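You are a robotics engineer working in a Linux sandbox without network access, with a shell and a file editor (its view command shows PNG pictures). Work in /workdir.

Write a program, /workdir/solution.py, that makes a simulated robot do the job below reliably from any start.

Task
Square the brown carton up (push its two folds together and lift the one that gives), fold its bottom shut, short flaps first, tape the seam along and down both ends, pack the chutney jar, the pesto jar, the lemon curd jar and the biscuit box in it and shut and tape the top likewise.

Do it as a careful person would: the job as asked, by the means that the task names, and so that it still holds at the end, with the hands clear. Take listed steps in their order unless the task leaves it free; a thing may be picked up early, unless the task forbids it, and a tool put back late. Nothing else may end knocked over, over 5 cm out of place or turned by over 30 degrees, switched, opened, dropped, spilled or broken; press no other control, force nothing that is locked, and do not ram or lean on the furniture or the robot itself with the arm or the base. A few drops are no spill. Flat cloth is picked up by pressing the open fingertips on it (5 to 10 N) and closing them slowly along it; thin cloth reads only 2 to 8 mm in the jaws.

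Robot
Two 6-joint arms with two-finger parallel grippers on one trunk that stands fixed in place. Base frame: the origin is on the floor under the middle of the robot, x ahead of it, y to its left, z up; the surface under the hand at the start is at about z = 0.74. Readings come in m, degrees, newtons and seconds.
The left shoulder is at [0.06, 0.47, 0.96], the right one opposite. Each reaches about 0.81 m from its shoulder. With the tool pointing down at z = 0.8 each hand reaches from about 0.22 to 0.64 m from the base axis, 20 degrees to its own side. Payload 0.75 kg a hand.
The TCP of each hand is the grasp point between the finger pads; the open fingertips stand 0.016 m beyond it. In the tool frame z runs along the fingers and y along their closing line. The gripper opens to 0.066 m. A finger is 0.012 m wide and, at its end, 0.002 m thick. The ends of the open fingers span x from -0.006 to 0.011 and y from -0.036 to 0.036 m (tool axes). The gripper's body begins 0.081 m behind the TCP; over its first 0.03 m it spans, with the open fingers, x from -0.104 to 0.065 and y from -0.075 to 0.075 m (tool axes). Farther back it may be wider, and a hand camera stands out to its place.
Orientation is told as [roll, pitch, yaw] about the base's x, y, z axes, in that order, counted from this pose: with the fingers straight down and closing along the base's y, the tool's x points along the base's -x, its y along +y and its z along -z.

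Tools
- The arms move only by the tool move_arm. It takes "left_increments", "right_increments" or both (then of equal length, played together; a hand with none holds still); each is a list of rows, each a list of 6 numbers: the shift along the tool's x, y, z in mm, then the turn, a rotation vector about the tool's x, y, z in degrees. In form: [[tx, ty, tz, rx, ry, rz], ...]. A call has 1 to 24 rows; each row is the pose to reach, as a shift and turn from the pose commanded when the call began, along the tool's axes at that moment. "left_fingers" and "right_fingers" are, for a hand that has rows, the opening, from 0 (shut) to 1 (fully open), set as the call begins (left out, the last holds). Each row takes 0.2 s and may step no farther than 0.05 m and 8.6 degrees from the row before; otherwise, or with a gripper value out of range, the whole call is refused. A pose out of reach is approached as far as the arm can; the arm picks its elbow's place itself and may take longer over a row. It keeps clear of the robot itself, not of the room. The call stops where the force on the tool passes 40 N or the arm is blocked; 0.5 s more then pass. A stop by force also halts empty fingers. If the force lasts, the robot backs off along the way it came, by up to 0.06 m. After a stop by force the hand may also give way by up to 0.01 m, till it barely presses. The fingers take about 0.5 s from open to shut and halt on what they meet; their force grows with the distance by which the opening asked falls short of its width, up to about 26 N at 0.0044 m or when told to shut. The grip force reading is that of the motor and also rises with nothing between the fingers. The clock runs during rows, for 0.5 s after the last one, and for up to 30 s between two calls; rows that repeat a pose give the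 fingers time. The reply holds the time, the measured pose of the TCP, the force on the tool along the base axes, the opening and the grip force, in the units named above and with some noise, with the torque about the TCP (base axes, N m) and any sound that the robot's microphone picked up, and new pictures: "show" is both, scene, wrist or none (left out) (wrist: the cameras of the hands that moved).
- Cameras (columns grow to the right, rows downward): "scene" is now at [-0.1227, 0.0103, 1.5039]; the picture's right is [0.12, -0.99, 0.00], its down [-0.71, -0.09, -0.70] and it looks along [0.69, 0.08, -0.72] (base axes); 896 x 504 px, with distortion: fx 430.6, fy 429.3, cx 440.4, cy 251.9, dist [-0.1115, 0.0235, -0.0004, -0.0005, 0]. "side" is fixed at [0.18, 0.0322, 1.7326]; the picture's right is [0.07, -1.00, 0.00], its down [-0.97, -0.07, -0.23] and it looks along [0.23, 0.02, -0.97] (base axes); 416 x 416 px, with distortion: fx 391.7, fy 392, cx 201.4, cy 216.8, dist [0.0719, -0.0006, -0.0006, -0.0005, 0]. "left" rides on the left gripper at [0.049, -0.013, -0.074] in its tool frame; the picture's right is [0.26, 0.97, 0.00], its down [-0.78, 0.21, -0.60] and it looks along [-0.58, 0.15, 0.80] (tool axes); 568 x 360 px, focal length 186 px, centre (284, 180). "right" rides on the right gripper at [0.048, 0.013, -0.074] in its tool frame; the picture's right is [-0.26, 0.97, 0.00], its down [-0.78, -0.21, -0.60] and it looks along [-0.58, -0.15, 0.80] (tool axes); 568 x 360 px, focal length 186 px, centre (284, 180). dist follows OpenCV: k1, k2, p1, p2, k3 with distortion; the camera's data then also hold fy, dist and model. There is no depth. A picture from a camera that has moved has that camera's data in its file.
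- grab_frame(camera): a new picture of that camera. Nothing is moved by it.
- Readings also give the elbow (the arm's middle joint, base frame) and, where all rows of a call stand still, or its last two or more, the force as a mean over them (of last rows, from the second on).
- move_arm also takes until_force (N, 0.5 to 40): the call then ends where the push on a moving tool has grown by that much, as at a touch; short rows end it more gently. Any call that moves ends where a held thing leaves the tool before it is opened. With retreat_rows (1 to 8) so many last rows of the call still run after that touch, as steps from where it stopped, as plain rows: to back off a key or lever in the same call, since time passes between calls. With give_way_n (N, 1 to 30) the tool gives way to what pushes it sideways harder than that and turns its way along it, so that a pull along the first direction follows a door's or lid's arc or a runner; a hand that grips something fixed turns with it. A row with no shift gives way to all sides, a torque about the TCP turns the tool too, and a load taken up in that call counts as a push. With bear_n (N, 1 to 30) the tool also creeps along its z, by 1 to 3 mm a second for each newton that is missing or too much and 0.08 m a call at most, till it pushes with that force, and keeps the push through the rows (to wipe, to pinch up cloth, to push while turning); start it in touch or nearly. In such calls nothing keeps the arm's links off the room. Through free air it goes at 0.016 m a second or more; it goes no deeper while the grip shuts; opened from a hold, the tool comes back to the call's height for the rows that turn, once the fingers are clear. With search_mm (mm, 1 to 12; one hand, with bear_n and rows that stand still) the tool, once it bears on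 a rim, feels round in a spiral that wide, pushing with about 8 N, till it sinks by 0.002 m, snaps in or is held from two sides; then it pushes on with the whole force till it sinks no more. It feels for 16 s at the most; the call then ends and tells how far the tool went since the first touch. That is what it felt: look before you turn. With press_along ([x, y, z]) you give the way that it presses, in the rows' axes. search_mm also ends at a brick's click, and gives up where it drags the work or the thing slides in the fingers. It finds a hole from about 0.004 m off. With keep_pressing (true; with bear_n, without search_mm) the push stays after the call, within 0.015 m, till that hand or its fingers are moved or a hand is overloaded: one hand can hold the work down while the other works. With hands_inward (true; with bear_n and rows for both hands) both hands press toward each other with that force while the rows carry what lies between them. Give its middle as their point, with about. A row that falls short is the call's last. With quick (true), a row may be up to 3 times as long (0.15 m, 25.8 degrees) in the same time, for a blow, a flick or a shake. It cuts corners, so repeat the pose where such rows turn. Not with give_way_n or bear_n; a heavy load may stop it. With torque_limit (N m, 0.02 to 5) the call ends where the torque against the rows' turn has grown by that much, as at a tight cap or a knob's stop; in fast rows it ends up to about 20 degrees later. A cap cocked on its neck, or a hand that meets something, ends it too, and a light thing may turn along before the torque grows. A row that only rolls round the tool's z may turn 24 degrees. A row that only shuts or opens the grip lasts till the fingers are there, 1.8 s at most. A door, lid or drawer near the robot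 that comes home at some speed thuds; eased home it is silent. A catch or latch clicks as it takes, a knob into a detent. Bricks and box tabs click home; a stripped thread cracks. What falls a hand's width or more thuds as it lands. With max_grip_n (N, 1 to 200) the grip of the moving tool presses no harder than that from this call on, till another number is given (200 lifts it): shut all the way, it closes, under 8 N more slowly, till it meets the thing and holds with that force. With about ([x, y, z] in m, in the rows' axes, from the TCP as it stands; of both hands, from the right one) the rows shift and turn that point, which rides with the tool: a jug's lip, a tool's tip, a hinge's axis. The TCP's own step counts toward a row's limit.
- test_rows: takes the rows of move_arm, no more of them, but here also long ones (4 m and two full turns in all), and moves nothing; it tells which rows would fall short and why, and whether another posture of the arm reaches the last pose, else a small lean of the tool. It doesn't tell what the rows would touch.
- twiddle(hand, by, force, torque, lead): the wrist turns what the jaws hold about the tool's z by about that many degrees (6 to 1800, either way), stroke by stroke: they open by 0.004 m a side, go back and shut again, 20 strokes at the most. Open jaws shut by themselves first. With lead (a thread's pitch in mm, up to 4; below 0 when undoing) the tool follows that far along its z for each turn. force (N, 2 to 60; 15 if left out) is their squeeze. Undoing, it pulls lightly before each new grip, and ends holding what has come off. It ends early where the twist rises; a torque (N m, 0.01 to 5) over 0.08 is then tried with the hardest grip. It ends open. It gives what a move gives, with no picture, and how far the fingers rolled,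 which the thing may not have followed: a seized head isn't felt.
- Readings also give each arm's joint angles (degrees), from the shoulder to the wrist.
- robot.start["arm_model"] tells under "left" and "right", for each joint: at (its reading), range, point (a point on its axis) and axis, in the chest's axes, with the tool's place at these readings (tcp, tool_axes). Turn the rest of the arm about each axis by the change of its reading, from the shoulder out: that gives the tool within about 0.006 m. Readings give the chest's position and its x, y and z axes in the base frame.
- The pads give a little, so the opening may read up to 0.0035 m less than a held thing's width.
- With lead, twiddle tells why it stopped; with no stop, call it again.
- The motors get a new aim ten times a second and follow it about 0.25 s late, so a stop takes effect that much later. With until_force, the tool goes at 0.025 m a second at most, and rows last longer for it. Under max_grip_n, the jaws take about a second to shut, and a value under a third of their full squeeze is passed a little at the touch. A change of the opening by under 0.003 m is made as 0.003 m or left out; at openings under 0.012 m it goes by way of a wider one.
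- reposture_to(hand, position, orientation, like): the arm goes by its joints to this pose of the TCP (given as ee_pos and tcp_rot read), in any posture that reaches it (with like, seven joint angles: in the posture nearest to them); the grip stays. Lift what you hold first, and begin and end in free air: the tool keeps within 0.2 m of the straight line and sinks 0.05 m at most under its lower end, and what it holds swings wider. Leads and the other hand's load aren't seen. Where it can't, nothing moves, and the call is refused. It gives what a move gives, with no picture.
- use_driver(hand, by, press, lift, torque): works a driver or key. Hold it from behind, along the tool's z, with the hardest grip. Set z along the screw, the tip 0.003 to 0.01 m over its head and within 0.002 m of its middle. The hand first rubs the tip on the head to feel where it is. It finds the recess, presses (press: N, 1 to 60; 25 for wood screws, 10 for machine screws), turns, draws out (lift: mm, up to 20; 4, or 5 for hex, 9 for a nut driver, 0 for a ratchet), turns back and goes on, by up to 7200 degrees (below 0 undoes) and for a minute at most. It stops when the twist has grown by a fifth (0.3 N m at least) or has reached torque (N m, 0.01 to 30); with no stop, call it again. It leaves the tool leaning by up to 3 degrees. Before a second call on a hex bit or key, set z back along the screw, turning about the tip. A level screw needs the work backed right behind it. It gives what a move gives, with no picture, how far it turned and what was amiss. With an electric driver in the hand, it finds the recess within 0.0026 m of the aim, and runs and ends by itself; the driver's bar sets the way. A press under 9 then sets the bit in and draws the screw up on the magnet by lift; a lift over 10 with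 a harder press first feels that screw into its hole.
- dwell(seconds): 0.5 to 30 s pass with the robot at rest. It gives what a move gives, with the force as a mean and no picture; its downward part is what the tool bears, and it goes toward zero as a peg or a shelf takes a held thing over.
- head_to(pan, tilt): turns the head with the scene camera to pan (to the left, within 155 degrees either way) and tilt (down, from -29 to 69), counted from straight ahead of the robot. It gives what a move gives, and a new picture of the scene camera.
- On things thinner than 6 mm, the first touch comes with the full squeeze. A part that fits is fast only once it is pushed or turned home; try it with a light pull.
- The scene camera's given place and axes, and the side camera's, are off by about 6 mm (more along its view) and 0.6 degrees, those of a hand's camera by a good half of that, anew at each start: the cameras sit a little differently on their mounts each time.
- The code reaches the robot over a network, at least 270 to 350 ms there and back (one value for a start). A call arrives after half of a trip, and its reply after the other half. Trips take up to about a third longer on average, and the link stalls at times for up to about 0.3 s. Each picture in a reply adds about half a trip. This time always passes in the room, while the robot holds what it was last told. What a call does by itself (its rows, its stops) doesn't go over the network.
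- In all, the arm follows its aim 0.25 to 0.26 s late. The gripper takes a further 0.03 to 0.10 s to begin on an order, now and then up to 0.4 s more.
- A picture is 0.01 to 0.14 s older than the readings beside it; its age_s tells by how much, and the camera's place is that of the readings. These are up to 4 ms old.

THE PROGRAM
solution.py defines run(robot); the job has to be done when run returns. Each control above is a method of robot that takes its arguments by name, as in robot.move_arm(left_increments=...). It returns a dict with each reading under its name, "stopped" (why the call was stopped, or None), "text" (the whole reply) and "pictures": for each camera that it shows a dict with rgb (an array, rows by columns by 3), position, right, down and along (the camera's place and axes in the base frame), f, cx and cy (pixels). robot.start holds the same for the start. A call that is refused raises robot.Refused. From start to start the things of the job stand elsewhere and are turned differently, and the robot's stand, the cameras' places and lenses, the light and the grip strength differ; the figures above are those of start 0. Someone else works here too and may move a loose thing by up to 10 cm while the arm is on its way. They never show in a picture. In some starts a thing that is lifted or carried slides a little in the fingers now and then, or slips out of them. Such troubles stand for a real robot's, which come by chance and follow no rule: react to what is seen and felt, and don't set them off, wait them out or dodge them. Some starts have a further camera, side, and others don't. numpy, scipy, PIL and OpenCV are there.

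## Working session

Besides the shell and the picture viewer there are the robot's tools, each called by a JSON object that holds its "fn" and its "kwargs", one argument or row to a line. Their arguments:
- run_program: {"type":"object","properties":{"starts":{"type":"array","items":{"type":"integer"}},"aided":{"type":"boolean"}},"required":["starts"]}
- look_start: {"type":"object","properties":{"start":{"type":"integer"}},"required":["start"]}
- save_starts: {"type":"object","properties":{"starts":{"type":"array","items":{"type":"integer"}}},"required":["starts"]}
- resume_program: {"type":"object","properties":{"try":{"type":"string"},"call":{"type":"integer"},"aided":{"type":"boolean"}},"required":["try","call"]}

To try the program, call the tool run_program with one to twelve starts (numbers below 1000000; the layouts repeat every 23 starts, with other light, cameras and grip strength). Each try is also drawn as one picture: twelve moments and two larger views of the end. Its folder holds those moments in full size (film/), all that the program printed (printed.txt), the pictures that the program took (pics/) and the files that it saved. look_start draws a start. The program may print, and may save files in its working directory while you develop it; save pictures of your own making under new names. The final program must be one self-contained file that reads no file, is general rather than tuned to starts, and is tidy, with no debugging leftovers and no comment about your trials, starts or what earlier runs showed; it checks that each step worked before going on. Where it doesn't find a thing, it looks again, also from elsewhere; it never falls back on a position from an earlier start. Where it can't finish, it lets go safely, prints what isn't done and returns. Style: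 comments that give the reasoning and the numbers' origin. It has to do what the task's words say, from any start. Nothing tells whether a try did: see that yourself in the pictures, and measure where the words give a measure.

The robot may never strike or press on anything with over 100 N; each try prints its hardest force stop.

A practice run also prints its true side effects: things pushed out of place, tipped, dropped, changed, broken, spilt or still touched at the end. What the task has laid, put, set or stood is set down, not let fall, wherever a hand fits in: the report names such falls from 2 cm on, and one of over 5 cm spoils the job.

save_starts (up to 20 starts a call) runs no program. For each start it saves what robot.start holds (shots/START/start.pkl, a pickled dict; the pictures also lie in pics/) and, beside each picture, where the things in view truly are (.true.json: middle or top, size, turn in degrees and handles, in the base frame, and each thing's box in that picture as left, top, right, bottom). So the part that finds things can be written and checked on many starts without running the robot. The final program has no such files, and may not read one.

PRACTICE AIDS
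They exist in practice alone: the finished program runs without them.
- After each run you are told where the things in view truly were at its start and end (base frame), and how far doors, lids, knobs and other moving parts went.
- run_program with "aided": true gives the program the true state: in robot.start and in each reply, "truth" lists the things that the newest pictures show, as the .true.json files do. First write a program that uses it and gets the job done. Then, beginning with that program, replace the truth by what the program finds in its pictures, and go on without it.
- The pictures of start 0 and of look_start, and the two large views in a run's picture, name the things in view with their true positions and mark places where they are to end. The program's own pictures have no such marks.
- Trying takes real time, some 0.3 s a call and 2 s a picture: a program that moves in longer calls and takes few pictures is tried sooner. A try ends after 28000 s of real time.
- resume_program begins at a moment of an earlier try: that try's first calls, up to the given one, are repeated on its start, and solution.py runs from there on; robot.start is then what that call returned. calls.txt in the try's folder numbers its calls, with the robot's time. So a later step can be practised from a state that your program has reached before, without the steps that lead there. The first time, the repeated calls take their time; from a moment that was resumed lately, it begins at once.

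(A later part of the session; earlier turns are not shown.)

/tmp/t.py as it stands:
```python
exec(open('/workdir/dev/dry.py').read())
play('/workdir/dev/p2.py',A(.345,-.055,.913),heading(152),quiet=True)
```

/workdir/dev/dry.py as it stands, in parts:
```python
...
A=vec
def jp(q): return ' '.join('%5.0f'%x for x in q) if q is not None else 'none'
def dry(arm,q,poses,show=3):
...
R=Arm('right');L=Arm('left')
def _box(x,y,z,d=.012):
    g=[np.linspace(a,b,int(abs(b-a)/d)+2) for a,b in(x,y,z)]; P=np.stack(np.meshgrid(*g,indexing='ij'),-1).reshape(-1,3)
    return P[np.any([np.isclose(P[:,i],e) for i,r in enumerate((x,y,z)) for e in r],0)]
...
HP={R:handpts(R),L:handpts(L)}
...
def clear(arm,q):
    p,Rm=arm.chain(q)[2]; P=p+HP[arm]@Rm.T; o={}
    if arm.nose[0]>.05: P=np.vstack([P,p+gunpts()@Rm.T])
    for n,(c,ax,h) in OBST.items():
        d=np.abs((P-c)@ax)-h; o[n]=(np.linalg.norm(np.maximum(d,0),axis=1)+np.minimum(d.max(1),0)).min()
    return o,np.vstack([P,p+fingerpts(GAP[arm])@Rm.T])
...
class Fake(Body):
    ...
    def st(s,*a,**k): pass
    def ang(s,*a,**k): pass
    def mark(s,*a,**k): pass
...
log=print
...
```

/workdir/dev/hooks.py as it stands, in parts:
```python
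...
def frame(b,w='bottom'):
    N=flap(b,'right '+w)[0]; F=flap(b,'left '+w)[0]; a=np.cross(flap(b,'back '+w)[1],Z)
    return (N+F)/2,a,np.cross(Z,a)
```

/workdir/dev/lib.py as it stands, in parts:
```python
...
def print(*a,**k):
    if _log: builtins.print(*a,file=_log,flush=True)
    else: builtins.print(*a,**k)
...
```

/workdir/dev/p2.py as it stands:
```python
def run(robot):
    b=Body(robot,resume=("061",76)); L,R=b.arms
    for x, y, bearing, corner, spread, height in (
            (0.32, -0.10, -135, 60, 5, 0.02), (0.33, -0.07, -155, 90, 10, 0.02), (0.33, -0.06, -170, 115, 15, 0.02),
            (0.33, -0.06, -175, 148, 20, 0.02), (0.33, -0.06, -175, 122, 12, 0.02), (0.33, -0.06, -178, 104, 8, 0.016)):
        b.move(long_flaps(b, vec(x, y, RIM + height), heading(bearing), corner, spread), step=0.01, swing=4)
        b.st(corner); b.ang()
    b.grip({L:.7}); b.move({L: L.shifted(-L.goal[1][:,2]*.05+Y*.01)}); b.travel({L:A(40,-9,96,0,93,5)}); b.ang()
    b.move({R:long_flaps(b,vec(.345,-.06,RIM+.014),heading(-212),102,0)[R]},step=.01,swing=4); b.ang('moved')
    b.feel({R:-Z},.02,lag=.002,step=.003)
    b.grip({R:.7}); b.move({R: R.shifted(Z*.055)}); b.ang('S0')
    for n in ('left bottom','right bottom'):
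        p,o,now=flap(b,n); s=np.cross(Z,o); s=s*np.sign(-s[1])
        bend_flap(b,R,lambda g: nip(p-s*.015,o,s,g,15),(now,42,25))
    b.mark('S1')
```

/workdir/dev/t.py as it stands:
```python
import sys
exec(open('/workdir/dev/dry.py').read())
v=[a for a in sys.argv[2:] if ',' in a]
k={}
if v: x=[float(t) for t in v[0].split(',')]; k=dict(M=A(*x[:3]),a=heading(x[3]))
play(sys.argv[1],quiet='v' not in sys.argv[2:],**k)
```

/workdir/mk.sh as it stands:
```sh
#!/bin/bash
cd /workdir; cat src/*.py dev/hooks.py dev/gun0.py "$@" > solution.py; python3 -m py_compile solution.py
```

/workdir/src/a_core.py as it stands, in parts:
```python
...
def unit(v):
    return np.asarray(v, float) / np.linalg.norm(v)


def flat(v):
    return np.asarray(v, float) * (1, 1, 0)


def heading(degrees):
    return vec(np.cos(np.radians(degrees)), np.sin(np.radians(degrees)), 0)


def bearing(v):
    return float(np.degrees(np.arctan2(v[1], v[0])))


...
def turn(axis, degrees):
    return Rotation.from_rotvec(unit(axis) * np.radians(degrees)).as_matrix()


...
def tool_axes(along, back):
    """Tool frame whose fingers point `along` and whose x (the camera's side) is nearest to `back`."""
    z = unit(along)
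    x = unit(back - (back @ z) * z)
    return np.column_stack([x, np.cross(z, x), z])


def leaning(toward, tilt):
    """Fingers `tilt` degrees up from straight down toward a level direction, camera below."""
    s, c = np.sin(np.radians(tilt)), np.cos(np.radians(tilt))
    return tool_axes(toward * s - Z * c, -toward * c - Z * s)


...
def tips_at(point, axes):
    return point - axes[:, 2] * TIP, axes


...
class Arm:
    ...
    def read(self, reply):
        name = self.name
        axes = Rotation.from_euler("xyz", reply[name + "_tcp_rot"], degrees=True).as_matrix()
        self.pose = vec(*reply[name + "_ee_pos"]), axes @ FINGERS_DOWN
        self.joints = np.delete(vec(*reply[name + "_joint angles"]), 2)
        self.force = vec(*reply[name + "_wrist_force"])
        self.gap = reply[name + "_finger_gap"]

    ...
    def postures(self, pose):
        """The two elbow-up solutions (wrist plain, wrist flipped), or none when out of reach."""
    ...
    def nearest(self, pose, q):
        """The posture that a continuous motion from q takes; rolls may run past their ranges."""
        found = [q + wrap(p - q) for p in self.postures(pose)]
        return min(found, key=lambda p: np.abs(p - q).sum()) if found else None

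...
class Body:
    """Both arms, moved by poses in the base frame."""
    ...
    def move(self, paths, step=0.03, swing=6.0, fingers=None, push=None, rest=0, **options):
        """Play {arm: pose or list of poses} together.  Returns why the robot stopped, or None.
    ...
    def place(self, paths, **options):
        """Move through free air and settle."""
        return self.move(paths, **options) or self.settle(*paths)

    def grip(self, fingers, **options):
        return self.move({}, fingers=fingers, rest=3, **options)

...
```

{"fn": "resume_program", "kwargs": {
  "try": "089_start0",
  "call": 303,
  "aided": true
}}

```text
start 0: the program ran to its end; ended at 471 s after 15 calls; force stops 0; side effects: carton is still touched; carton back is still touched; picture: runs/090_start0/film.png
truly, at the start (base frame, m): brown carton middle [0.358, 0.006, 0.742], turned -72.0 degrees; chutney jar middle [0.684, 0.192, 0.778], turned 73.0 degrees; brown carton inside top [0.316, -0.008, 0.818], turned -72.0 degrees; pesto jar middle [0.605, 0.204, 0.778], turned 82.0 degrees; lemon curd jar middle [0.526, 0.217, 0.778], turned 91.0 degrees; biscuit box middle [0.447, 0.229, 0.774], turned 81.0 degrees; brown carton back bottom flap middle [0.319, -0.164, 0.751], turned to 0.0 degrees (shut 90.0, open 0.0); brown carton back wall middle [0.404, -0.137, 0.751], turned to 178.0 degrees (shut 90.0, open 0.0); brown carton front bottom flap middle [0.274, -0.021, 0.742], turned to 0.0 degrees (shut 90.0, open 0.0); brown carton left bottom flap middle [0.27, 0.004, 0.748], turned to 0.0 degrees (shut 90.0, open 0.0); brown carton left wall middle [0.351, 0.03, 0.748], turned to 2.0 degrees (shut 90.0, open 0.0); brown carton back top flap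 middle [0.488, -0.11, 0.751], turned to 0.0 degrees (shut 90.0, open 0.0); brown carton front top flap middle [0.443, 0.033, 0.742], turned to 0.0 degrees (shut 90.0, open 0.0); brown carton left top flap middle [0.432, 0.055, 0.748], turned to 0.0 degrees (shut 90.0, open 0.0); pantry tray middle [0.558, 0.212, 0.746], turned 81.0 degrees
truly, at the end (base frame, m): brown carton middle [0.379, 0.007, 0.882], turned 150.0 degrees; chutney jar middle [0.684, 0.192, 0.778], turned 73.0 degrees; brown carton inside top [0.338, -0.062, 0.919], turned 150.0 degrees; pesto jar middle [0.605, 0.204, 0.778], turned 82.0 degrees; lemon curd jar middle [0.526, 0.217, 0.778], turned 91.0 degrees; biscuit box middle [0.447, 0.229, 0.774], turned 81.0 degrees; brown carton back wall middle [0.296, -0.121, 0.866], turned to 92.4 degrees (shut 90.0, open 0.0); brown carton front top flap middle [0.383, 0.015, 0.794], turned to 1.3 degrees (shut 90.0, open 0.0); brown carton back bottom flap middle [0.312, -0.093, 0.92], turned to 90.1 degrees (shut 90.0, open 0.0); brown carton back top flap middle [0.301, -0.113, 0.778], turned to 0.3 degrees (shut 90.0, open 0.0); brown carton front bottom flap middle [0.357, -0.03, 0.929], turned to 89.3 degrees (shut 90.0, open 0.0); brown carton right bottom flap middle [0.279, -0.03, 0.921], turned to 89.8 degrees (shut 90.0, open 0.0); brown carton left bottom flap middle [0.39, -0.092, 0.921], turned to 89.8 degrees (shut 90.0, open 0.0); brown carton right wall middle [0.25, -0.005, 0.874], turned to 87.6 degrees (shut 90.0, open 0.0); brown carton left wall middle [0.425, -0.109, 0.874], turned to 87.6 degrees (shut 90.0, open 0.0); brown carton left top flap middle [0.43, -0.101, 0.79], turned to -1.1 degrees (shut 90.0, open 0.0)
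truly, parts that move: brown carton back bottom flap turns from 90 (shut) to 0 (open) degrees: 0 at the start, 0 to 90.1 on the way, 90.1 at the end; brown carton back wall turns from 90 (shut) to 0 (open) degrees: 178 at the start, 92.4 to 178 on the way, 92.4 at the end; brown carton front bottom flap turns from 90 (shut) to 0 (open) degrees: 0 at the start, 0 to 89.3 on the way, 89.3 at the end; brown carton left bottom flap turns from 90 (shut) to 0 (open) degrees: 0 at the start, 0 to 89.8 on the way, 89.8 at the end; brown carton left wall turns from 90 (shut) to 0 (open) degrees: 2 at the start, 2 to 87.6 on the way, 87.6 at the end; brown carton back top flap turns from 90 (shut) to 0 (open) degrees: 0 at the start, 0 to 0.8 on the way, 0.3 at the end; brown carton front top flap turns from 90 (shut) to 0 (open) degrees: 0 at the start, 0 to 1.4 on the way, 1.3 at the end; brown carton left top flap turns from 90 (shut) to 0 (open) degrees: 0 at the start, -1.1 to 0 on the way, -1.1 at the end
```

```bash
cd /workdir && ./L
```

```text
/workdir/runs/090_start0/ 06:04
squeeze -0.004 #304 l tip[0.377 0.004 0.846] lag[-4.  2. -1.] F[3. 7. 2.] g0.0000 r tip[ 0.299 -0.131  0.844] lag[-2.  0.  1.] F[ -8. -11.   4.] g0.0659
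 #305 baB=90 frB=89 leB=90 lw=88 riB=90 | c [0.371, 0.006, 0.872] 152.0 92 
lift #306 l tip[0.377 0.005 0.866] lag[-3.  1. -1.] F[ 3.  5. -5.] g0.0000 r tip[ 0.298 -0.129  0.864] lag[-2. -1.  1.] F[-4. -5. -6.] g0.0659
 #307 baB=90 frB=89 leB=90 lw=88 riB=90 | c [0.37, 0.008, 0.872] 153.0 92 
[('back wall', [0.295, -0.126, 0.866]), ('left wall', [0.423, -0.106, 0.869]), ('right wall', [0.242, -0.013, 0.869])]
squeeze -0.008 #309 l tip[0.38  0.005 0.848] lag[-9. -3. -3.] F[ 0. 11.  3.] g0.0000 r tip[ 0.3   -0.128  0.845] lag[-1.  1.  0.] F[-10. -11.   1.] g0.0659
 #310 baB=90 frB=89 leB=90 lw=88 riB=90 | c [0.374, 0.007, 0.875] 151.0 93 
lift #311 l tip[0.38  0.005 0.867] lag[-8. -3. -2.] F[ 6.  5. -4.] g0.0000 r tip[ 0.3   -0.127  0.863] lag[-2.  1.  2.] F[-3. -8. -7.] g0.0659
 #312 baB=90 frB=89 leB=90 lw=88 riB=90 | c [0.374, 0.008, 0.875] 151.0 93 
[('back wall', [0.296, -0.124, 0.866]), ('left wall', [0.424, -0.107, 0.87]), ('right wall', [0.245, -0.01, 0.87])]
squeeze -0.012 #314 l tip[0.384 0.007 0.846] lag[-14.  -7.  -2.] F[-1. 14.  4.] g0.0000 r tip[ 0.302 -0.125  0.842] lag[-1.  1.  3.] F[-10. -14.   4.] g0.0659
 #315 baB=90 frB=89 leB=90 lw=88 riB=90 | c [0.378, 0.007, 0.879] 150.0 95 
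lift #316 l tip[0.384 0.007 0.866] lag[-14.  -7.  -1.] F[ 5.  7. -5.] g0.0000 r tip[ 0.303 -0.124  0.861] lag[-2.  1.  4.] F[-6. -8. -6.] g0.0659
 #317 baB=90 frB=89 leB=90 lw=88 riB=90 | c [0.378, 0.009, 0.878] 150.0 94 
[('back wall', [0.297, -0.121, 0.866]), ('left wall', [0.425, -0.106, 0.872]), ('right wall', [0.248, -0.005, 0.872])]
```

```bash
cd /workdir
cat > dev/r3.py <<'E'
def run(robot):
    b=Body(robot,resume=("089",302)); L,R=b.arms
    M,a,s=frame(b); M=flat(M)
    def hands(M,ah,th,z,lean,gap=0,de=35):
        a=heading(ah); s=np.cross(Z,a); c=turn(s,th-de)@a
        d=-s-Z*np.tan(np.radians(lean)); d=unit(d-(d@c)*c)
        return {R:tips_at(M+s*(.0785+gap)+Z*z,tool_axes(d,-turn(s,th-de)@Z)),
                L:tips_at(M-s*(.0785+gap)+Z*z,leaning(s,90-lean))}
    def sq(ah,f): s=np.cross(Z,heading(ah)); return {L:s*f,R:-s*f}
    a0=bearing(a)
    for lean in (22,14,7):
        b.place(hands(M,a0,0,.868,lean,.015,0),push=sq(a0,0))
        b.move(hands(M,a0,0,.868,lean,0,0),step=.006); b.move({},push=sq(a0,7),rest=2); b.st('squeeze %g'%lean); b.ang()
        b.move(hands(M,a0,0,.888,lean,0,0),step=.01); b.st('lift'); b.ang()
        log([ (n[13:],t['centre']) for n,t in b.T.items() if t['at']==b.n and n.endswith('wall')])
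        b.move(hands(M,a0,0,.868,lean,0,0),step=.01)
        b.move(hands(M,a0,0,.868,lean,0.015,0),push=sq(a0,0))
E
UP=.006 python3 dev/t.py dev/r3.py; ./mk.sh dev/r3.py
```

```text
[]
[]
[]
```

{"fn": "resume_program", "kwargs": {
  "try": "089_start0",
  "call": 302,
  "aided": true
}}

```text
start 0: the program ran to its end; ended at 486 s after 27 calls; force stops 0; side effects: none; picture: runs/091_start0/film.png
truly, at the start (base frame, m): brown carton middle [0.358, 0.006, 0.742], turned -72.0 degrees; chutney jar middle [0.684, 0.192, 0.778], turned 73.0 degrees; brown carton inside top [0.316, -0.008, 0.818], turned -72.0 degrees; pesto jar middle [0.605, 0.204, 0.778], turned 82.0 degrees; lemon curd jar middle [0.526, 0.217, 0.778], turned 91.0 degrees; biscuit box middle [0.447, 0.229, 0.774], turned 81.0 degrees; brown carton back bottom flap middle [0.319, -0.164, 0.751], turned to 0.0 degrees (shut 90.0, open 0.0); brown carton back wall middle [0.404, -0.137, 0.751], turned to 178.0 degrees (shut 90.0, open 0.0); brown carton front bottom flap middle [0.274, -0.021, 0.742], turned to 0.0 degrees (shut 90.0, open 0.0); brown carton left bottom flap middle [0.27, 0.004, 0.748], turned to 0.0 degrees (shut 90.0, open 0.0); brown carton left wall middle [0.351, 0.03, 0.748], turned to 2.0 degrees (shut 90.0, open 0.0); brown carton back top flap middle [0.488, -0.11, 0.751], turned to 0.0 degrees (shut 90.0, open 0.0); brown carton front top flap middle [0.443, 0.033, 0.742], turned to 0.0 degrees (shut 90.0, open 0.0); brown carton left top flap middle [0.432, 0.055, 0.748], turned to 0.0 degrees (shut 90.0, open 0.0); pantry tray middle [0.558, 0.212, 0.746], turned 81.0 degrees
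truly, at the end (base frame, m): brown carton middle [0.372, 0.004, 0.866], turned 153.0 degrees; chutney jar middle [0.684, 0.192, 0.778], turned 73.0 degrees; brown carton inside top [0.337, -0.064, 0.911], turned 153.0 degrees; pesto jar middle [0.605, 0.204, 0.778], turned 82.0 degrees; lemon curd jar middle [0.526, 0.217, 0.778], turned 91.0 degrees; biscuit box middle [0.447, 0.229, 0.774], turned 81.0 degrees; brown carton back wall middle [0.297, -0.13, 0.866], turned to 92.4 degrees (shut 90.0, open 0.0); brown carton back bottom flap middle [0.314, -0.096, 0.917], turned to 90.1 degrees (shut 90.0, open 0.0); brown carton front bottom flap middle [0.355, -0.03, 0.918], turned to 89.3 degrees (shut 90.0, open 0.0); brown carton front top flap middle [0.372, 0.004, 0.778], turned to 0.3 degrees (shut 90.0, open 0.0); brown carton back top flap middle [0.297, -0.13, 0.778], turned to 0.4 degrees (shut 90.0, open 0.0); brown carton right bottom flap middle [0.277, -0.036, 0.913], turned to 89.7 degrees (shut 90.0, open 0.0); brown carton right wall middle [0.244, -0.017, 0.866], turned to 87.6 degrees (shut 90.0, open 0.0); brown carton left bottom flap middle [0.392, -0.09, 0.913], turned to 89.7 degrees (shut 90.0, open 0.0); brown carton left wall middle [0.425, -0.109, 0.866], turned to 87.6 degrees (shut 90.0, open 0.0); brown carton right top flap middle [0.244, -0.017, 0.782], turned to 0.8 degrees (shut 90.0, open 0.0)
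truly, parts that move: brown carton back bottom flap turns from 90 (shut) to 0 (open) degrees: 0 at the start, 0 to 90.1 on the way, 90.1 at the end; brown carton back wall turns from 90 (shut) to 0 (open) degrees: 178 at the start, 92.4 to 178 on the way, 92.4 at the end; brown carton front bottom flap turns from 90 (shut) to 0 (open) degrees: 0 at the start, 0 to 89.3 on the way, 89.3 at the end; brown carton left bottom flap turns from 90 (shut) to 0 (open) degrees: 0 at the start, 0 to 89.8 on the way, 89.7 at the end; brown carton left wall turns from 90 (shut) to 0 (open) degrees: 2 at the start, 2 to 87.6 on the way, 87.6 at the end; brown carton back top flap turns from 90 (shut) to 0 (open) degrees: 0 at the start, 0 to 0.8 on the way, 0.4 at the end; brown carton front top flap turns from 90 (shut) to 0 (open) degrees: 0 at the start, 0 to 1.4 on the way, 0.3 at the end; brown carton left top flap turns from 90 (shut) to 0 (open) degrees: 0 at the start, -1.1 to 0 on the way, -1.1 at the end
```

```bash
cd /workdir && ./L
```

```text
/workdir/runs/091_start0/ 06:07
squeeze 22 #306 l tip[0.378 0.007 0.868] lag[-4. -0.  0.] F[4. 8. 0.] g0.0000 r tip[ 0.298 -0.13   0.867] lag[-1. -1.  1.] F[ -6. -10.   3.] g0.0659
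 #307 baB=90 frB=89 leB=90 lw=88 riB=90 | c [0.376, 0.008, 0.866] 153.0 90 
lift #308 l tip[0.379 0.008 0.891] lag[-5. -2. -3.] F[ 9.  2. -6.] g0.0000 r tip[ 0.298 -0.128  0.889] lag[-2. -2. -1.] F[-3. -6. -7.] g0.0659
 #309 baB=90 frB=89 leB=90 lw=88 riB=90 | c [0.376, 0.009, 0.866] 153.0 90 
[('back wall', [0.301, -0.125, 0.866]), ('left wall', [0.43, -0.104, 0.866]), ('right wall', [0.248, -0.012, 0.866])]
squeeze 14 #315 l tip[0.377 0.006 0.868] lag[-3. -0. -0.] F[-2. 10.  3.] g0.0000 r tip[ 0.299 -0.129  0.87 ] lag[-2. -1. -2.] F[-5. -9.  1.] g0.0659
 #316 baB=90 frB=89 leB=90 lw=88 riB=90 | c [0.378, 0.007, 0.866] 153.0 90 
lift #317 l tip[0.373 0.007 0.884] lag[ 0. -0.  4.] F[12. -1. -7.] g0.0000 r tip[ 0.297 -0.13   0.887] lag[-0. -1.  1.] F[ 0. -2. -7.] g0.0659
 #318 baB=90 frB=89 leB=90 lw=88 riB=90 | c [0.373, 0.007, 0.882] 153.0 90 
[('back wall', [0.299, -0.128, 0.883]), ('left wall', [0.427, -0.107, 0.883]), ('right wall', [0.245, -0.015, 0.883])]
squeeze 7 #324 l tip[0.372 0.006 0.866] lag[1. 1. 2.] F[0. 7. 3.] g0.0000 r tip[ 0.296 -0.129  0.866] lag[ 1. -2.  2.] F[-5. -8.  0.] g0.0659
 #325 baB=90 frB=89 leB=90 lw=88 riB=90 | c [0.373, 0.006, 0.866] 153.0 90 
lift #326 l tip[0.372 0.005 0.883] lag[1. 1. 5.] F[10. -2. -7.] g0.0000 r tip[ 0.296 -0.13   0.887] lag[-0. -1.  1.] F[-1. -1. -9.] g0.0659
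 #327 baB=90 frB=89 leB=90 lw=88 riB=90 | c [0.373, 0.005, 0.884] 153.0 88 
[('back wall', [0.298, -0.129, 0.888]), ('left wall', [0.427, -0.108, 0.886]), ('right wall', [0.245, -0.016, 0.886])]
```

```bash
cd /workdir
cat > /tmp/f.py <<'E'
exec(open('/workdir/dev/dry.py').read())
import itertools
HP[R]=np.vstack([_box((-.022,.022),(-.075,.075),(-.111,-.081),.03),_box((-.104,-.04),(-.022,.022),(-.13,-.085),.03),_box((.033,.065),(-.003,.029),(-.09,-.058),.03),_box((-.03,.03),(-.03,.03),(-.23,-.111),.03)])
def hand(M,ah,th,z,de,lean=7):
    a=heading(ah); s=np.cross(Z,a); c=turn(s,th-de)@a
    d=-s-Z*np.tan(np.radians(lean)); 
    return tips_at(M+s*.0785+Z*z,tool_axes(d,-turn(s,th-de)@Z))
def cl(q):
    o,P=clear(R,q); return o['plat'],P[:,2].min()-.74
res=[]
for de,z0,at,xt,sg in itertools.product(range(-180,180,15),(.84,.855),(150,170),(.38,),(1,-1)):
  w=[]
  for a0 in (143,157):
    M0=A(.335,-.062,0); M1=A(xt,-.07,0)
    P=[hand(M0,a0,0,z0,de)]+[hand(M0+(M1-M0)*t,a0+(at-a0)*t,0,.92,de) for t in np.linspace(0,1,3)]+[hand(M1,at,t*sg,.92,de) for t in range(0,181,30)]
    P+=[hand(M1,at,180*sg,1.659-z0,de)]
    best=None
    for fl in (0,1):
        q=R.postures(P[0])[fl]; Q=[]
        for p in P: q=R.nearest(p,q); Q.append(q)
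        Q=np.array(Q); c=cl(Q[0])+cl(Q[-1]); sc=min(min(map(room,Q))+8,abs(Q[:,4]).min(),1000*min(c)+8)
        if best is None or sc>best[0]: best=sc,fl,Q,c
    w.append(best)
  res.append((min(x[0] for x in w),(de,z0,at,xt,sg),w))
res.sort(key=lambda r:-r[0])
for sc,k,w in res[:12]:
    Q=w[0][2]; print('%.0f'%sc,k,w[0][1],w[1][1],jp(Q[0]),'|',jp(Q[-1]),np.array(w[0][3]),np.array(w[1][3]))
E
python3 /tmp/f.py
```

```text
7 (60, 0.855, 170, 0.38, 1) 1 1    60    32   150     7   -85    60 |    23    45   128   -58   -79  -114 [ 0.004  0.05   0.041 -0.001] [ 0.014  0.05   0.041 -0.001]
5 (75, 0.855, 170, 0.38, 1) 1 1    60    32   150     7   -85    75 |    23    45   128   -58   -79   -99 [ 0.001  0.048  0.037 -0.003] [ 0.019  0.048  0.037 -0.003]
3 (-105, 0.855, 150, 0.38, -1) 1 1    60    32   150     7   -85  -105 |    40    45   140   -20   -88    73 [-0.005  0.048 -0.005 -0.003] [-0.005  0.048 -0.005 -0.003]
3 (-105, 0.855, 170, 0.38, -1) 1 1    60    32   150     7   -85  -105 |    23    45   128   -58   -79    81 [-0.005  0.048  0.079 -0.003] [-0.005  0.048  0.079 -0.003]
2 (75, 0.84, 170, 0.38, 1) 1 1    60    37   148     7   -88    76 |    23    42   129   -59   -78   -97 [-0.006  0.033  0.037  0.012] [0.005 0.033 0.037 0.012]
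-0 (165, 0.855, 150, 0.38, 1) 1 1    60    32   150     7   -85   165 |    40    45   140   -20   -88   -17 [-0.008  0.022 -0.005  0.003] [ 0.003  0.022 -0.005  0.003]
-1 (60, 0.84, 170, 0.38, 1) 1 1    60    37   148     7   -88    61 |    23    42   129   -59   -78  -112 [-0.009  0.035  0.041  0.014] [0.004 0.035 0.041 0.014]
-3 (90, 0.84, 170, 0.38, 1) 1 1    60    37   148     7   -88    91 |    23    42   129   -59   -78   -82 [-0.011  0.035  0.038  0.014] [0.008 0.035 0.038 0.014]
-3 (-90, 0.84, 150, 0.38, -1) 1 1    60    37   148     7   -88   -89 |    40    42   142   -20   -86    89 [-0.011  0.035 -0.006  0.014] [ 0.005  0.035 -0.006  0.014]
-3 (-90, 0.84, 170, 0.38, -1) 1 1    60    37   148     7   -88   -89 |    23    42   129   -59   -78    98 [-0.011  0.035  0.084  0.014] [0.005 0.035 0.084 0.014]
-3 (-90, 0.855, 150, 0.38, -1) 1 1    60    32   150     7   -85   -90 |    40    45   140   -20   -88    88 [-0.011  0.05  -0.009 -0.001] [ 0.02   0.05  -0.009 -0.001]
-3 (-90, 0.855, 170, 0.38, -1) 1 1    60    32   150     7   -85   -90 |    23    45   128   -58   -79    96 [-0.011  0.05   0.084 -0.001] [ 0.02   0.05   0.084 -0.001]
```

```bash
cd /workdir && sed -i 's/for a0 in (143,157)/for a0 in (152,168)/; s/M0=A(.335,-.062,0)/M0=A(.355,-.07,0)/; s/(.84,.855),(150,170),(.38,)/(.832,.845),(165,),(.37,)/' /tmp/f.py && python3 /tmp/f.py
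```

```text
17 (-90, 0.845, 165, 0.37, 1) 0 0    42    35   147   160    85    89 |    27    43   134   131    81   -88 [0.01  0.04  0.057 0.009] [0.017 0.04  0.057 0.009]
17 (-90, 0.845, 165, 0.37, -1) 1 1    42    35   147   -20   -85   -91 |    27    43   134   -49   -81    92 [0.01  0.04  0.057 0.009] [0.017 0.04  0.057 0.009]
17 (90, 0.845, 165, 0.37, 1) 1 1    42    35   147   -20   -85    89 |    27    43   134   -49   -81   -88 [0.013 0.04  0.011 0.009] [0.061 0.04  0.011 0.009]
17 (90, 0.845, 165, 0.37, -1) 0 0    42    35   147   160    85   -91 |    27    43   134   131    81    92 [0.013 0.04  0.011 0.009] [0.061 0.04  0.011 0.009]
16 (60, 0.845, 165, 0.37, 1) 1 1    42    35   147   -20   -85    60 |    27    43   134   -49   -81  -118 [0.008 0.04  0.013 0.009] [0.054 0.04  0.013 0.009]
16 (60, 0.845, 165, 0.37, -1) 0 0    42    35   147   160    85  -120 |    27    43   134   131    81    62 [0.008 0.04  0.013 0.009] [0.054 0.04  0.013 0.009]
15 (75, 0.845, 165, 0.37, 1) 1 1    42    35   147   -20   -85    74 |    27    43   134   -49   -81  -103 [0.01  0.038 0.01  0.007] [0.057 0.038 0.01  0.007]
15 (75, 0.845, 165, 0.37, -1) 0 0    42    35   147   160    85  -106 |    27    43   134   131    81    77 [0.01  0.038 0.01  0.007] [0.057 0.038 0.01  0.007]
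15 (-75, 0.845, 165, 0.37, 1) 0 0    42    35   147   160    85   104 |    27    43   134   131    81   -73 [0.019 0.038 0.05  0.007] [0.04  0.038 0.05  0.007]
15 (-75, 0.845, 165, 0.37, -1) 1 1    42    35   147   -20   -85   -76 |    27    43   134   -49   -81   107 [0.019 0.038 0.05  0.007] [0.04  0.038 0.05  0.007]
15 (105, 0.845, 165, 0.37, 1) 1 1    42    35   147   -20   -85   104 |    27    43   134   -49   -81   -73 [0.019 0.038 0.016 0.007] [0.059 0.038 0.016 0.007]
15 (105, 0.845, 165, 0.37, -1) 0 0    42    35   147   160    85   -76 |    27    43   134   131    81   107 [0.019 0.038 0.016 0.007] [0.059 0.038 0.016 0.007]
```

```bash
cd /workdir && cat > dev/r2.py <<'E'
def run(robot):
    b=Body(robot,resume=("091",318)); L,R=b.arms
    def sq(ah,f): s=np.cross(Z,heading(ah)); return {L:s*f,R:-s*f}
    def old(M,ah,z,gap=0):
        a=heading(ah); s=np.cross(Z,a)
        return {R:tips_at(M+s*(.0785+gap)+Z*z,leaning(-s,76)),L:tips_at(M-s*(.0785+gap)+Z*z,leaning(s,76))}
    M=A(.36,-.07,0)
    b.move(old(M,160,.888),step=.01,swing=4,push=sq(160,7)); b.move(old(M,160,.868),step=.01); b.move(old(M,160,.87,.02),push=sq(160,0)); b.ang('moved')
    M,a,s=frame(b); M=flat(M); a0=bearing(a)
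    def hands(M,ah,th,z,lean,gap=0):
        a=heading(ah); s=np.cross(Z,a)
        return {R:tips_at(M+s*(.0785+gap)+Z*z,tool_axes(-s,turn(s,th)@a)),
                L:tips_at(M-s*(.0785+gap)+Z*z,leaning(s,lean))}
    b.move(hands(M,a0,0,.89,50,.02),fingers={R:.7}); b.mark('before')
    b.place(hands(M,a0,0,.832,50,.015)); b.ang('outside')
    b.move(hands(M,a0,0,.832,50,0),step=.006); b.move({},push=sq(a0,7),rest=2); b.st('squeeze'); b.ang()
    M1=A(.38,-.07,0)
    b.move(hands(M,a0,0,.86,52),step=.01); b.st('lift'); b.ang()
    b.move(hands(M1,170,0,.905,58),step=.01,swing=4,push=sq(170,7)); b.st('out'); b.ang()
    for t in (45,90,135,180):
        b.move(hands(M1,170,t,.905,58),step=.01,swing=6); b.st(t); b.ang()
    b.move(hands(M1,170,180,.845,50),step=.01,swing=4); b.st('over'); b.ang()
    b.move(hands(M1,170,180,.826,50),step=.006); b.st('down'); b.ang()
    b.move(hands(M1,170,180,.828,50,.02),push=sq(170,0),step=.008); b.ang('free')
    b.move(hands(M1,170,180,.96,50,.04)); b.ang('up')
E
UP=.006 python3 dev/t.py dev/r2.py; ./mk.sh dev/r2.py
```

```text
r    44    30   153   -19   -93    89 [ 0.292 -0.148  0.89 ] room 12 q5 69 step 6 rad 0.19 low 0.815 hh 0.193 plat 0.007 <<<<
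r    44    46   147   -19  -102    86 [ 0.294 -0.144  0.832] room 3 q5 98 step 8 rad 0.19 low 0.757 hh 0.184 plat -0.028 <<<<
r    46    46   144   -18   -99    87 [ 0.301 -0.131  0.832] room 4 q5 99 step 1 rad 0.20 low 0.757 hh 0.154 plat -0.028 <<<<
r    46    46   144   -18   -99    87 [ 0.301 -0.131  0.832] room 6 q5 99 step 0 rad 0.21 low 0.757 hh 0.154 plat -0.028 <<<<
r    46    38   147   -18   -95    88 [ 0.301 -0.131  0.86 ] room 7 q5 95 step 2 rad 0.21 low 0.766 hh 0.154 plat -0.019 <<<<
r    22    30   133   -59   -81   105 [ 0.366 -0.147  0.905] room 12 q5 81 step 5 rad 0.21 low 0.790 hh 0.153 plat 0.005 <<<<
```

```bash
cd /workdir && UP=.006 python3 dev/t.py dev/r2.py v .36,-.07,.913,160 | grep '^r'
```

```text
r    33    18   144   -41   -63    12 [ 0.333 -0.144  0.888] room 28 q5 63 step 6 rad 0.21 low 0.848 hh 0.157 
r    33    23   144   -40   -66     9 [ 0.333 -0.144  0.868] room 34 q5 64 step 2 rad 0.24 low 0.828 hh 0.157 
r    30    22   147   -43   -68     8 [ 0.326 -0.163  0.87 ] room 31 q5 67 step 2 rad 0.22 low 0.829 hh 0.177 
r    29    30   147   -42   -88    92 [ 0.326 -0.163  0.89 ] room 17 q5 69 step 6 rad 0.22 low 0.815 hh 0.193 
r    29    45   141   -41   -95    86 [ 0.328 -0.158  0.832] room 10 q5 91 step 8 rad 0.22 low 0.757 hh 0.184 plat 0.014 
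r    32    45   139   -38   -93    88 [ 0.333 -0.144  0.832] room 11 q5 93 step 1 rad 0.23 low 0.757 hh 0.154 plat 0.016 
r    32    45   139   -38   -93    88 [ 0.333 -0.144  0.832] room 12 q5 93 step 0 rad 0.23 low 0.757 hh 0.154 plat 0.020 
r    32    38   141   -38   -90    90 [ 0.333 -0.144  0.86 ] room 13 q5 90 step 2 rad 0.23 low 0.766 hh 0.154 plat 0.020 
r    22    30   133   -59   -81   105 [ 0.366 -0.147  0.905] room 18 q5 81 step 4 rad 0.24 low 0.793 hh 0.154 
r    22    30   133   -59   -81    60 [ 0.366 -0.147  0.905] room 24 q5 81 step 6 rad 0.29 low 0.830 hh 0.155 
r    22    30   133   -59   -81    15 [ 0.366 -0.147  0.905] room 24 q5 81 step 6 rad 0.29 low 0.840 hh 0.155 
r    22    30   133   -59   -81   -30 [ 0.366 -0.147  0.905] room 24 q5 81 step 6 rad 0.29 low 0.840 hh 0.155 
r    22    30   133   -59   -81   -75 [ 0.366 -0.147  0.905] room 24 q5 81 step 6 rad 0.29 low 0.830 hh 0.155 
r    22    42   129   -58   -85   -83 [ 0.366 -0.147  0.845] room 20 q5 82 step 2 rad 0.29 low 0.770 hh 0.154 
r    22    46   127   -58   -87   -85 [ 0.366 -0.147  0.826] room 18 q5 86 step 1 rad 0.29 low 0.751 hh 0.154 
r    19    46   130   -61   -88   -86 [ 0.363 -0.167  0.828] room 17 q5 87 step 1 rad 0.28 low 0.752 hh 0.168 
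r    15    16   138   -67   -79   -67 [ 0.359 -0.187  0.96 ] room 19 q5 79 step 6 rad 0.27 low 0.779 hh 0.202 
```

{"fn": "resume_program", "kwargs": {
  "try": "091_start0",
  "call": 318,
  "aided": true
}}

```text
start 0: the program ran to its end; ended at 515 s after 31 calls; force stops 0; side effects: none; picture: runs/092_start0/film.png
truly, at the start (base frame, m): brown carton middle [0.358, 0.006, 0.742], turned -72.0 degrees; chutney jar middle [0.684, 0.192, 0.778], turned 73.0 degrees; brown carton inside top [0.316, -0.008, 0.818], turned -72.0 degrees; pesto jar middle [0.605, 0.204, 0.778], turned 82.0 degrees; lemon curd jar middle [0.526, 0.217, 0.778], turned 91.0 degrees; biscuit box middle [0.447, 0.229, 0.774], turned 81.0 degrees; brown carton back bottom flap middle [0.319, -0.164, 0.751], turned to 0.0 degrees (shut 90.0, open 0.0); brown carton back wall middle [0.404, -0.137, 0.751], turned to 178.0 degrees (shut 90.0, open 0.0); brown carton front bottom flap middle [0.274, -0.021, 0.742], turned to 0.0 degrees (shut 90.0, open 0.0); brown carton left bottom flap middle [0.27, 0.004, 0.748], turned to 0.0 degrees (shut 90.0, open 0.0); brown carton left wall middle [0.351, 0.03, 0.748], turned to 2.0 degrees (shut 90.0, open 0.0); brown carton back top flap middle [0.488, -0.11, 0.751], turned to 0.0 degrees (shut 90.0, open 0.0); brown carton front top flap middle [0.443, 0.033, 0.742], turned to 0.0 degrees (shut 90.0, open 0.0); brown carton left top flap middle [0.432, 0.055, 0.748], turned to 0.0 degrees (shut 90.0, open 0.0); pantry tray middle [0.558, 0.212, 0.746], turned 81.0 degrees
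truly, at the end (base frame, m): brown carton middle [0.406, 0.003, 0.794], turned -13.0 degrees; chutney jar middle [0.684, 0.192, 0.778], turned 73.0 degrees; pesto jar middle [0.605, 0.204, 0.778], turned 82.0 degrees; lemon curd jar middle [0.526, 0.217, 0.778], turned 91.0 degrees; biscuit box middle [0.447, 0.229, 0.774], turned 81.0 degrees; brown carton back top flap middle [0.378, -0.148, 0.881], turned to 1.4 degrees (shut 90.0, open 0.0); brown carton front top flap middle [0.406, 0.001, 0.883], turned to 1.5 degrees (shut 90.0, open 0.0); brown carton left top flap middle [0.292, -0.051, 0.878], turned to -1.0 degrees (shut 90.0, open 0.0); brown carton back wall middle [0.378, -0.148, 0.792], turned to 92.4 degrees (shut 90.0, open 0.0); brown carton right top flap middle [0.491, -0.096, 0.878], turned to 0.8 degrees (shut 90.0, open 0.0); brown carton left wall middle [0.293, -0.05, 0.793], turned to 87.6 degrees (shut 90.0, open 0.0); brown carton back bottom flap middle [0.387, -0.11, 0.742], turned to 90.0 degrees (shut 90.0, open 0.0); brown carton right wall middle [0.491, -0.095, 0.793], turned to 87.6 degrees (shut 90.0, open 0.0); brown carton front bottom flap middle [0.398, -0.034, 0.743], turned to 89.3 degrees (shut 90.0, open 0.0); brown carton left bottom flap middle [0.33, -0.057, 0.746], turned to 89.7 degrees (shut 90.0, open 0.0); brown carton right bottom flap middle [0.454, -0.087, 0.746], turned to 89.7 degrees (shut 90.0, open 0.0)
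truly, parts that move: brown carton back bottom flap turns from 90 (shut) to 0 (open) degrees: 0 at the start, 0 to 90.1 on the way, 90 at the end; brown carton back wall turns from 90 (shut) to 0 (open) degrees: 178 at the start, 92.3 to 178 on the way, 92.4 at the end; brown carton front bottom flap turns from 90 (shut) to 0 (open) degrees: 0 at the start, 0 to 89.3 on the way, 89.3 at the end; brown carton left bottom flap turns from 90 (shut) to 0 (open) degrees: 0 at the start, 0 to 89.8 on the way, 89.7 at the end; brown carton left wall turns from 90 (shut) to 0 (open) degrees: 2 at the start, 2 to 87.7 on the way, 87.6 at the end; brown carton back top flap turns from 90 (shut) to 0 (open) degrees: 0 at the start, 0 to 2.8 on the way, 1.4 at the end; brown carton front top flap turns from 90 (shut) to 0 (open) degrees: 0 at the start, 0 to 9.9 on the way, 1.5 at the end; brown carton left top flap turns from 90 (shut) to 0 (open) degrees: 0 at the start, -1.1 to 0 on the way, -1 at the end
```

```bash
cd /workdir && ./L && python3 dev/mont.py last scene 1.0 4 330,130,780,460 -12:
```

```text
/workdir/runs/092_start0/ 06:11
moved #322 baB=90 frB=89 leB=90 lw=88 riB=90 | c [0.388, 0.004, 0.866] 163.0 90 
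== MARK before 323
outside #326 baB=90 frB=89 leB=90 lw=88 riB=90 | c [0.388, 0.004, 0.866] 163.0 90 
squeeze #328 l tip[0.39  0.006 0.833] lag[-5.  1. -1.] F[-1. 10.  1.] g0.0000 r tip[ 0.34  -0.142  0.828] lag[ 1. -1.  4.] F[-6. -9. -3.] g0.0462
 #329 baB=90 frB=89 leB=90 lw=88 riB=90 | c [0.405, -0.002, 0.87] 156.0 91 
lift #330 l tip[0.389 0.005 0.861] lag[-3.  1. -1.] F[11. -1. -4.] g0.0000 r tip[ 0.336 -0.142  0.856] lag[ 4. -2.  4.] F[ 0. -5. -9.] g0.0462
 #331 baB=90 frB=89 leB=90 lw=88 riB=90 | c [0.402, -0.002, 0.897] 156.0 91 
out #332 l tip[0.397 0.009 0.904] lag[-3. -2.  1.] F[11.  0. -3.] g0.0000 r tip[ 0.365 -0.146  0.9  ] lag[ 1. -1.  5.] F[-3. -8. -7.] g0.0462
 #333 baB=90 frB=89 leB=90 lw=88 riB=90 | c [0.411, 0.003, 0.939] 163.0 90 
45 #334 l tip[0.398 0.01  0.905] lag[-4. -2. -0.] F[ 9.  2. -4.] g0.0000 r tip[ 0.367 -0.147  0.902] lag[-1. -0.  3.] F[-2. -7. -7.] g0.0462
 #335 baB=90 frB=89 leB=90 riB=90 | c [0.368, 0.012, 0.951] 167.0 93 
90 #336 l tip[0.397 0.009 0.906] lag[-3. -2. -1.] F[ 7.  5. -4.] g0.0000 r tip[ 0.369 -0.148  0.903] lag[-3.  1.  2.] F[ -3. -10.  -5.] g0.0460
 #337 baB=90 frB=89 frT=9 leB=90 lw=88 riB=90 | c [0.382, 0.001, 0.814] -8.0 83 
135 #338 l tip[0.394 0.007 0.906] lag[ 0.  0. -1.] F[ 6.  3. -3.] g0.0000 r tip[ 0.371 -0.148  0.904] lag[-4.  0.  1.] F[ 0. -5. -4.] g0.0460
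 #339 baB=90 baT=3 frB=89 frT=8 lw=88 riB=90 | c [0.421, -0.002, 0.837] -11.0 86 
180 #340 l tip[0.393 0.007 0.907] lag[ 0.  1. -2.] F[ 6.  1. -3.] g0.0000 r tip[ 0.369 -0.145  0.905] lag[-3. -2.  0.] F[-1. -5. -5.] g0.0462
 #341 baB=90 frB=89 frT=10 leB=90 lw=88 riB=90 | c [0.389, 0.007, 0.81] -11.0 86 
over #342 l tip[0.401 0.01  0.848] lag[-7. -3. -3.] F[-3. 11.  4.] g0.0000 r tip[ 0.371 -0.147  0.85 ] lag[-5. -0. -5.] F[ -5. -10.   9.] g0.0447
 #343 baB=90 frB=89 frT=3 leB=90 lw=88 riB=90 | c [0.409, 0.008, 0.795] -13.0 91 
down #344 l tip[0.404 0.008 0.841] lag[-10.  -1. -15.] F[-4. 15. 15.] g0.0000 r tip[ 0.372 -0.149  0.83 ] lag[-6.  2. -4.] F[-5. -8. 10.] g0.0447
 #345 baB=90 frB=89 leB=90 lw=88 riB=90 | c [0.409, 0.006, 0.794] -13.0 91 
free #347 baB=90 frB=89 leB=90 lw=88 riB=90 | c [0.406, 0.003, 0.794] -13.0 91 
up #349 baB=90 frB=89 leB=90 lw=88 riB=90 | c [0.406, 0.003, 0.794] -13.0 91 
/workdir/runs/092_start0 12 (1800, 990)
```

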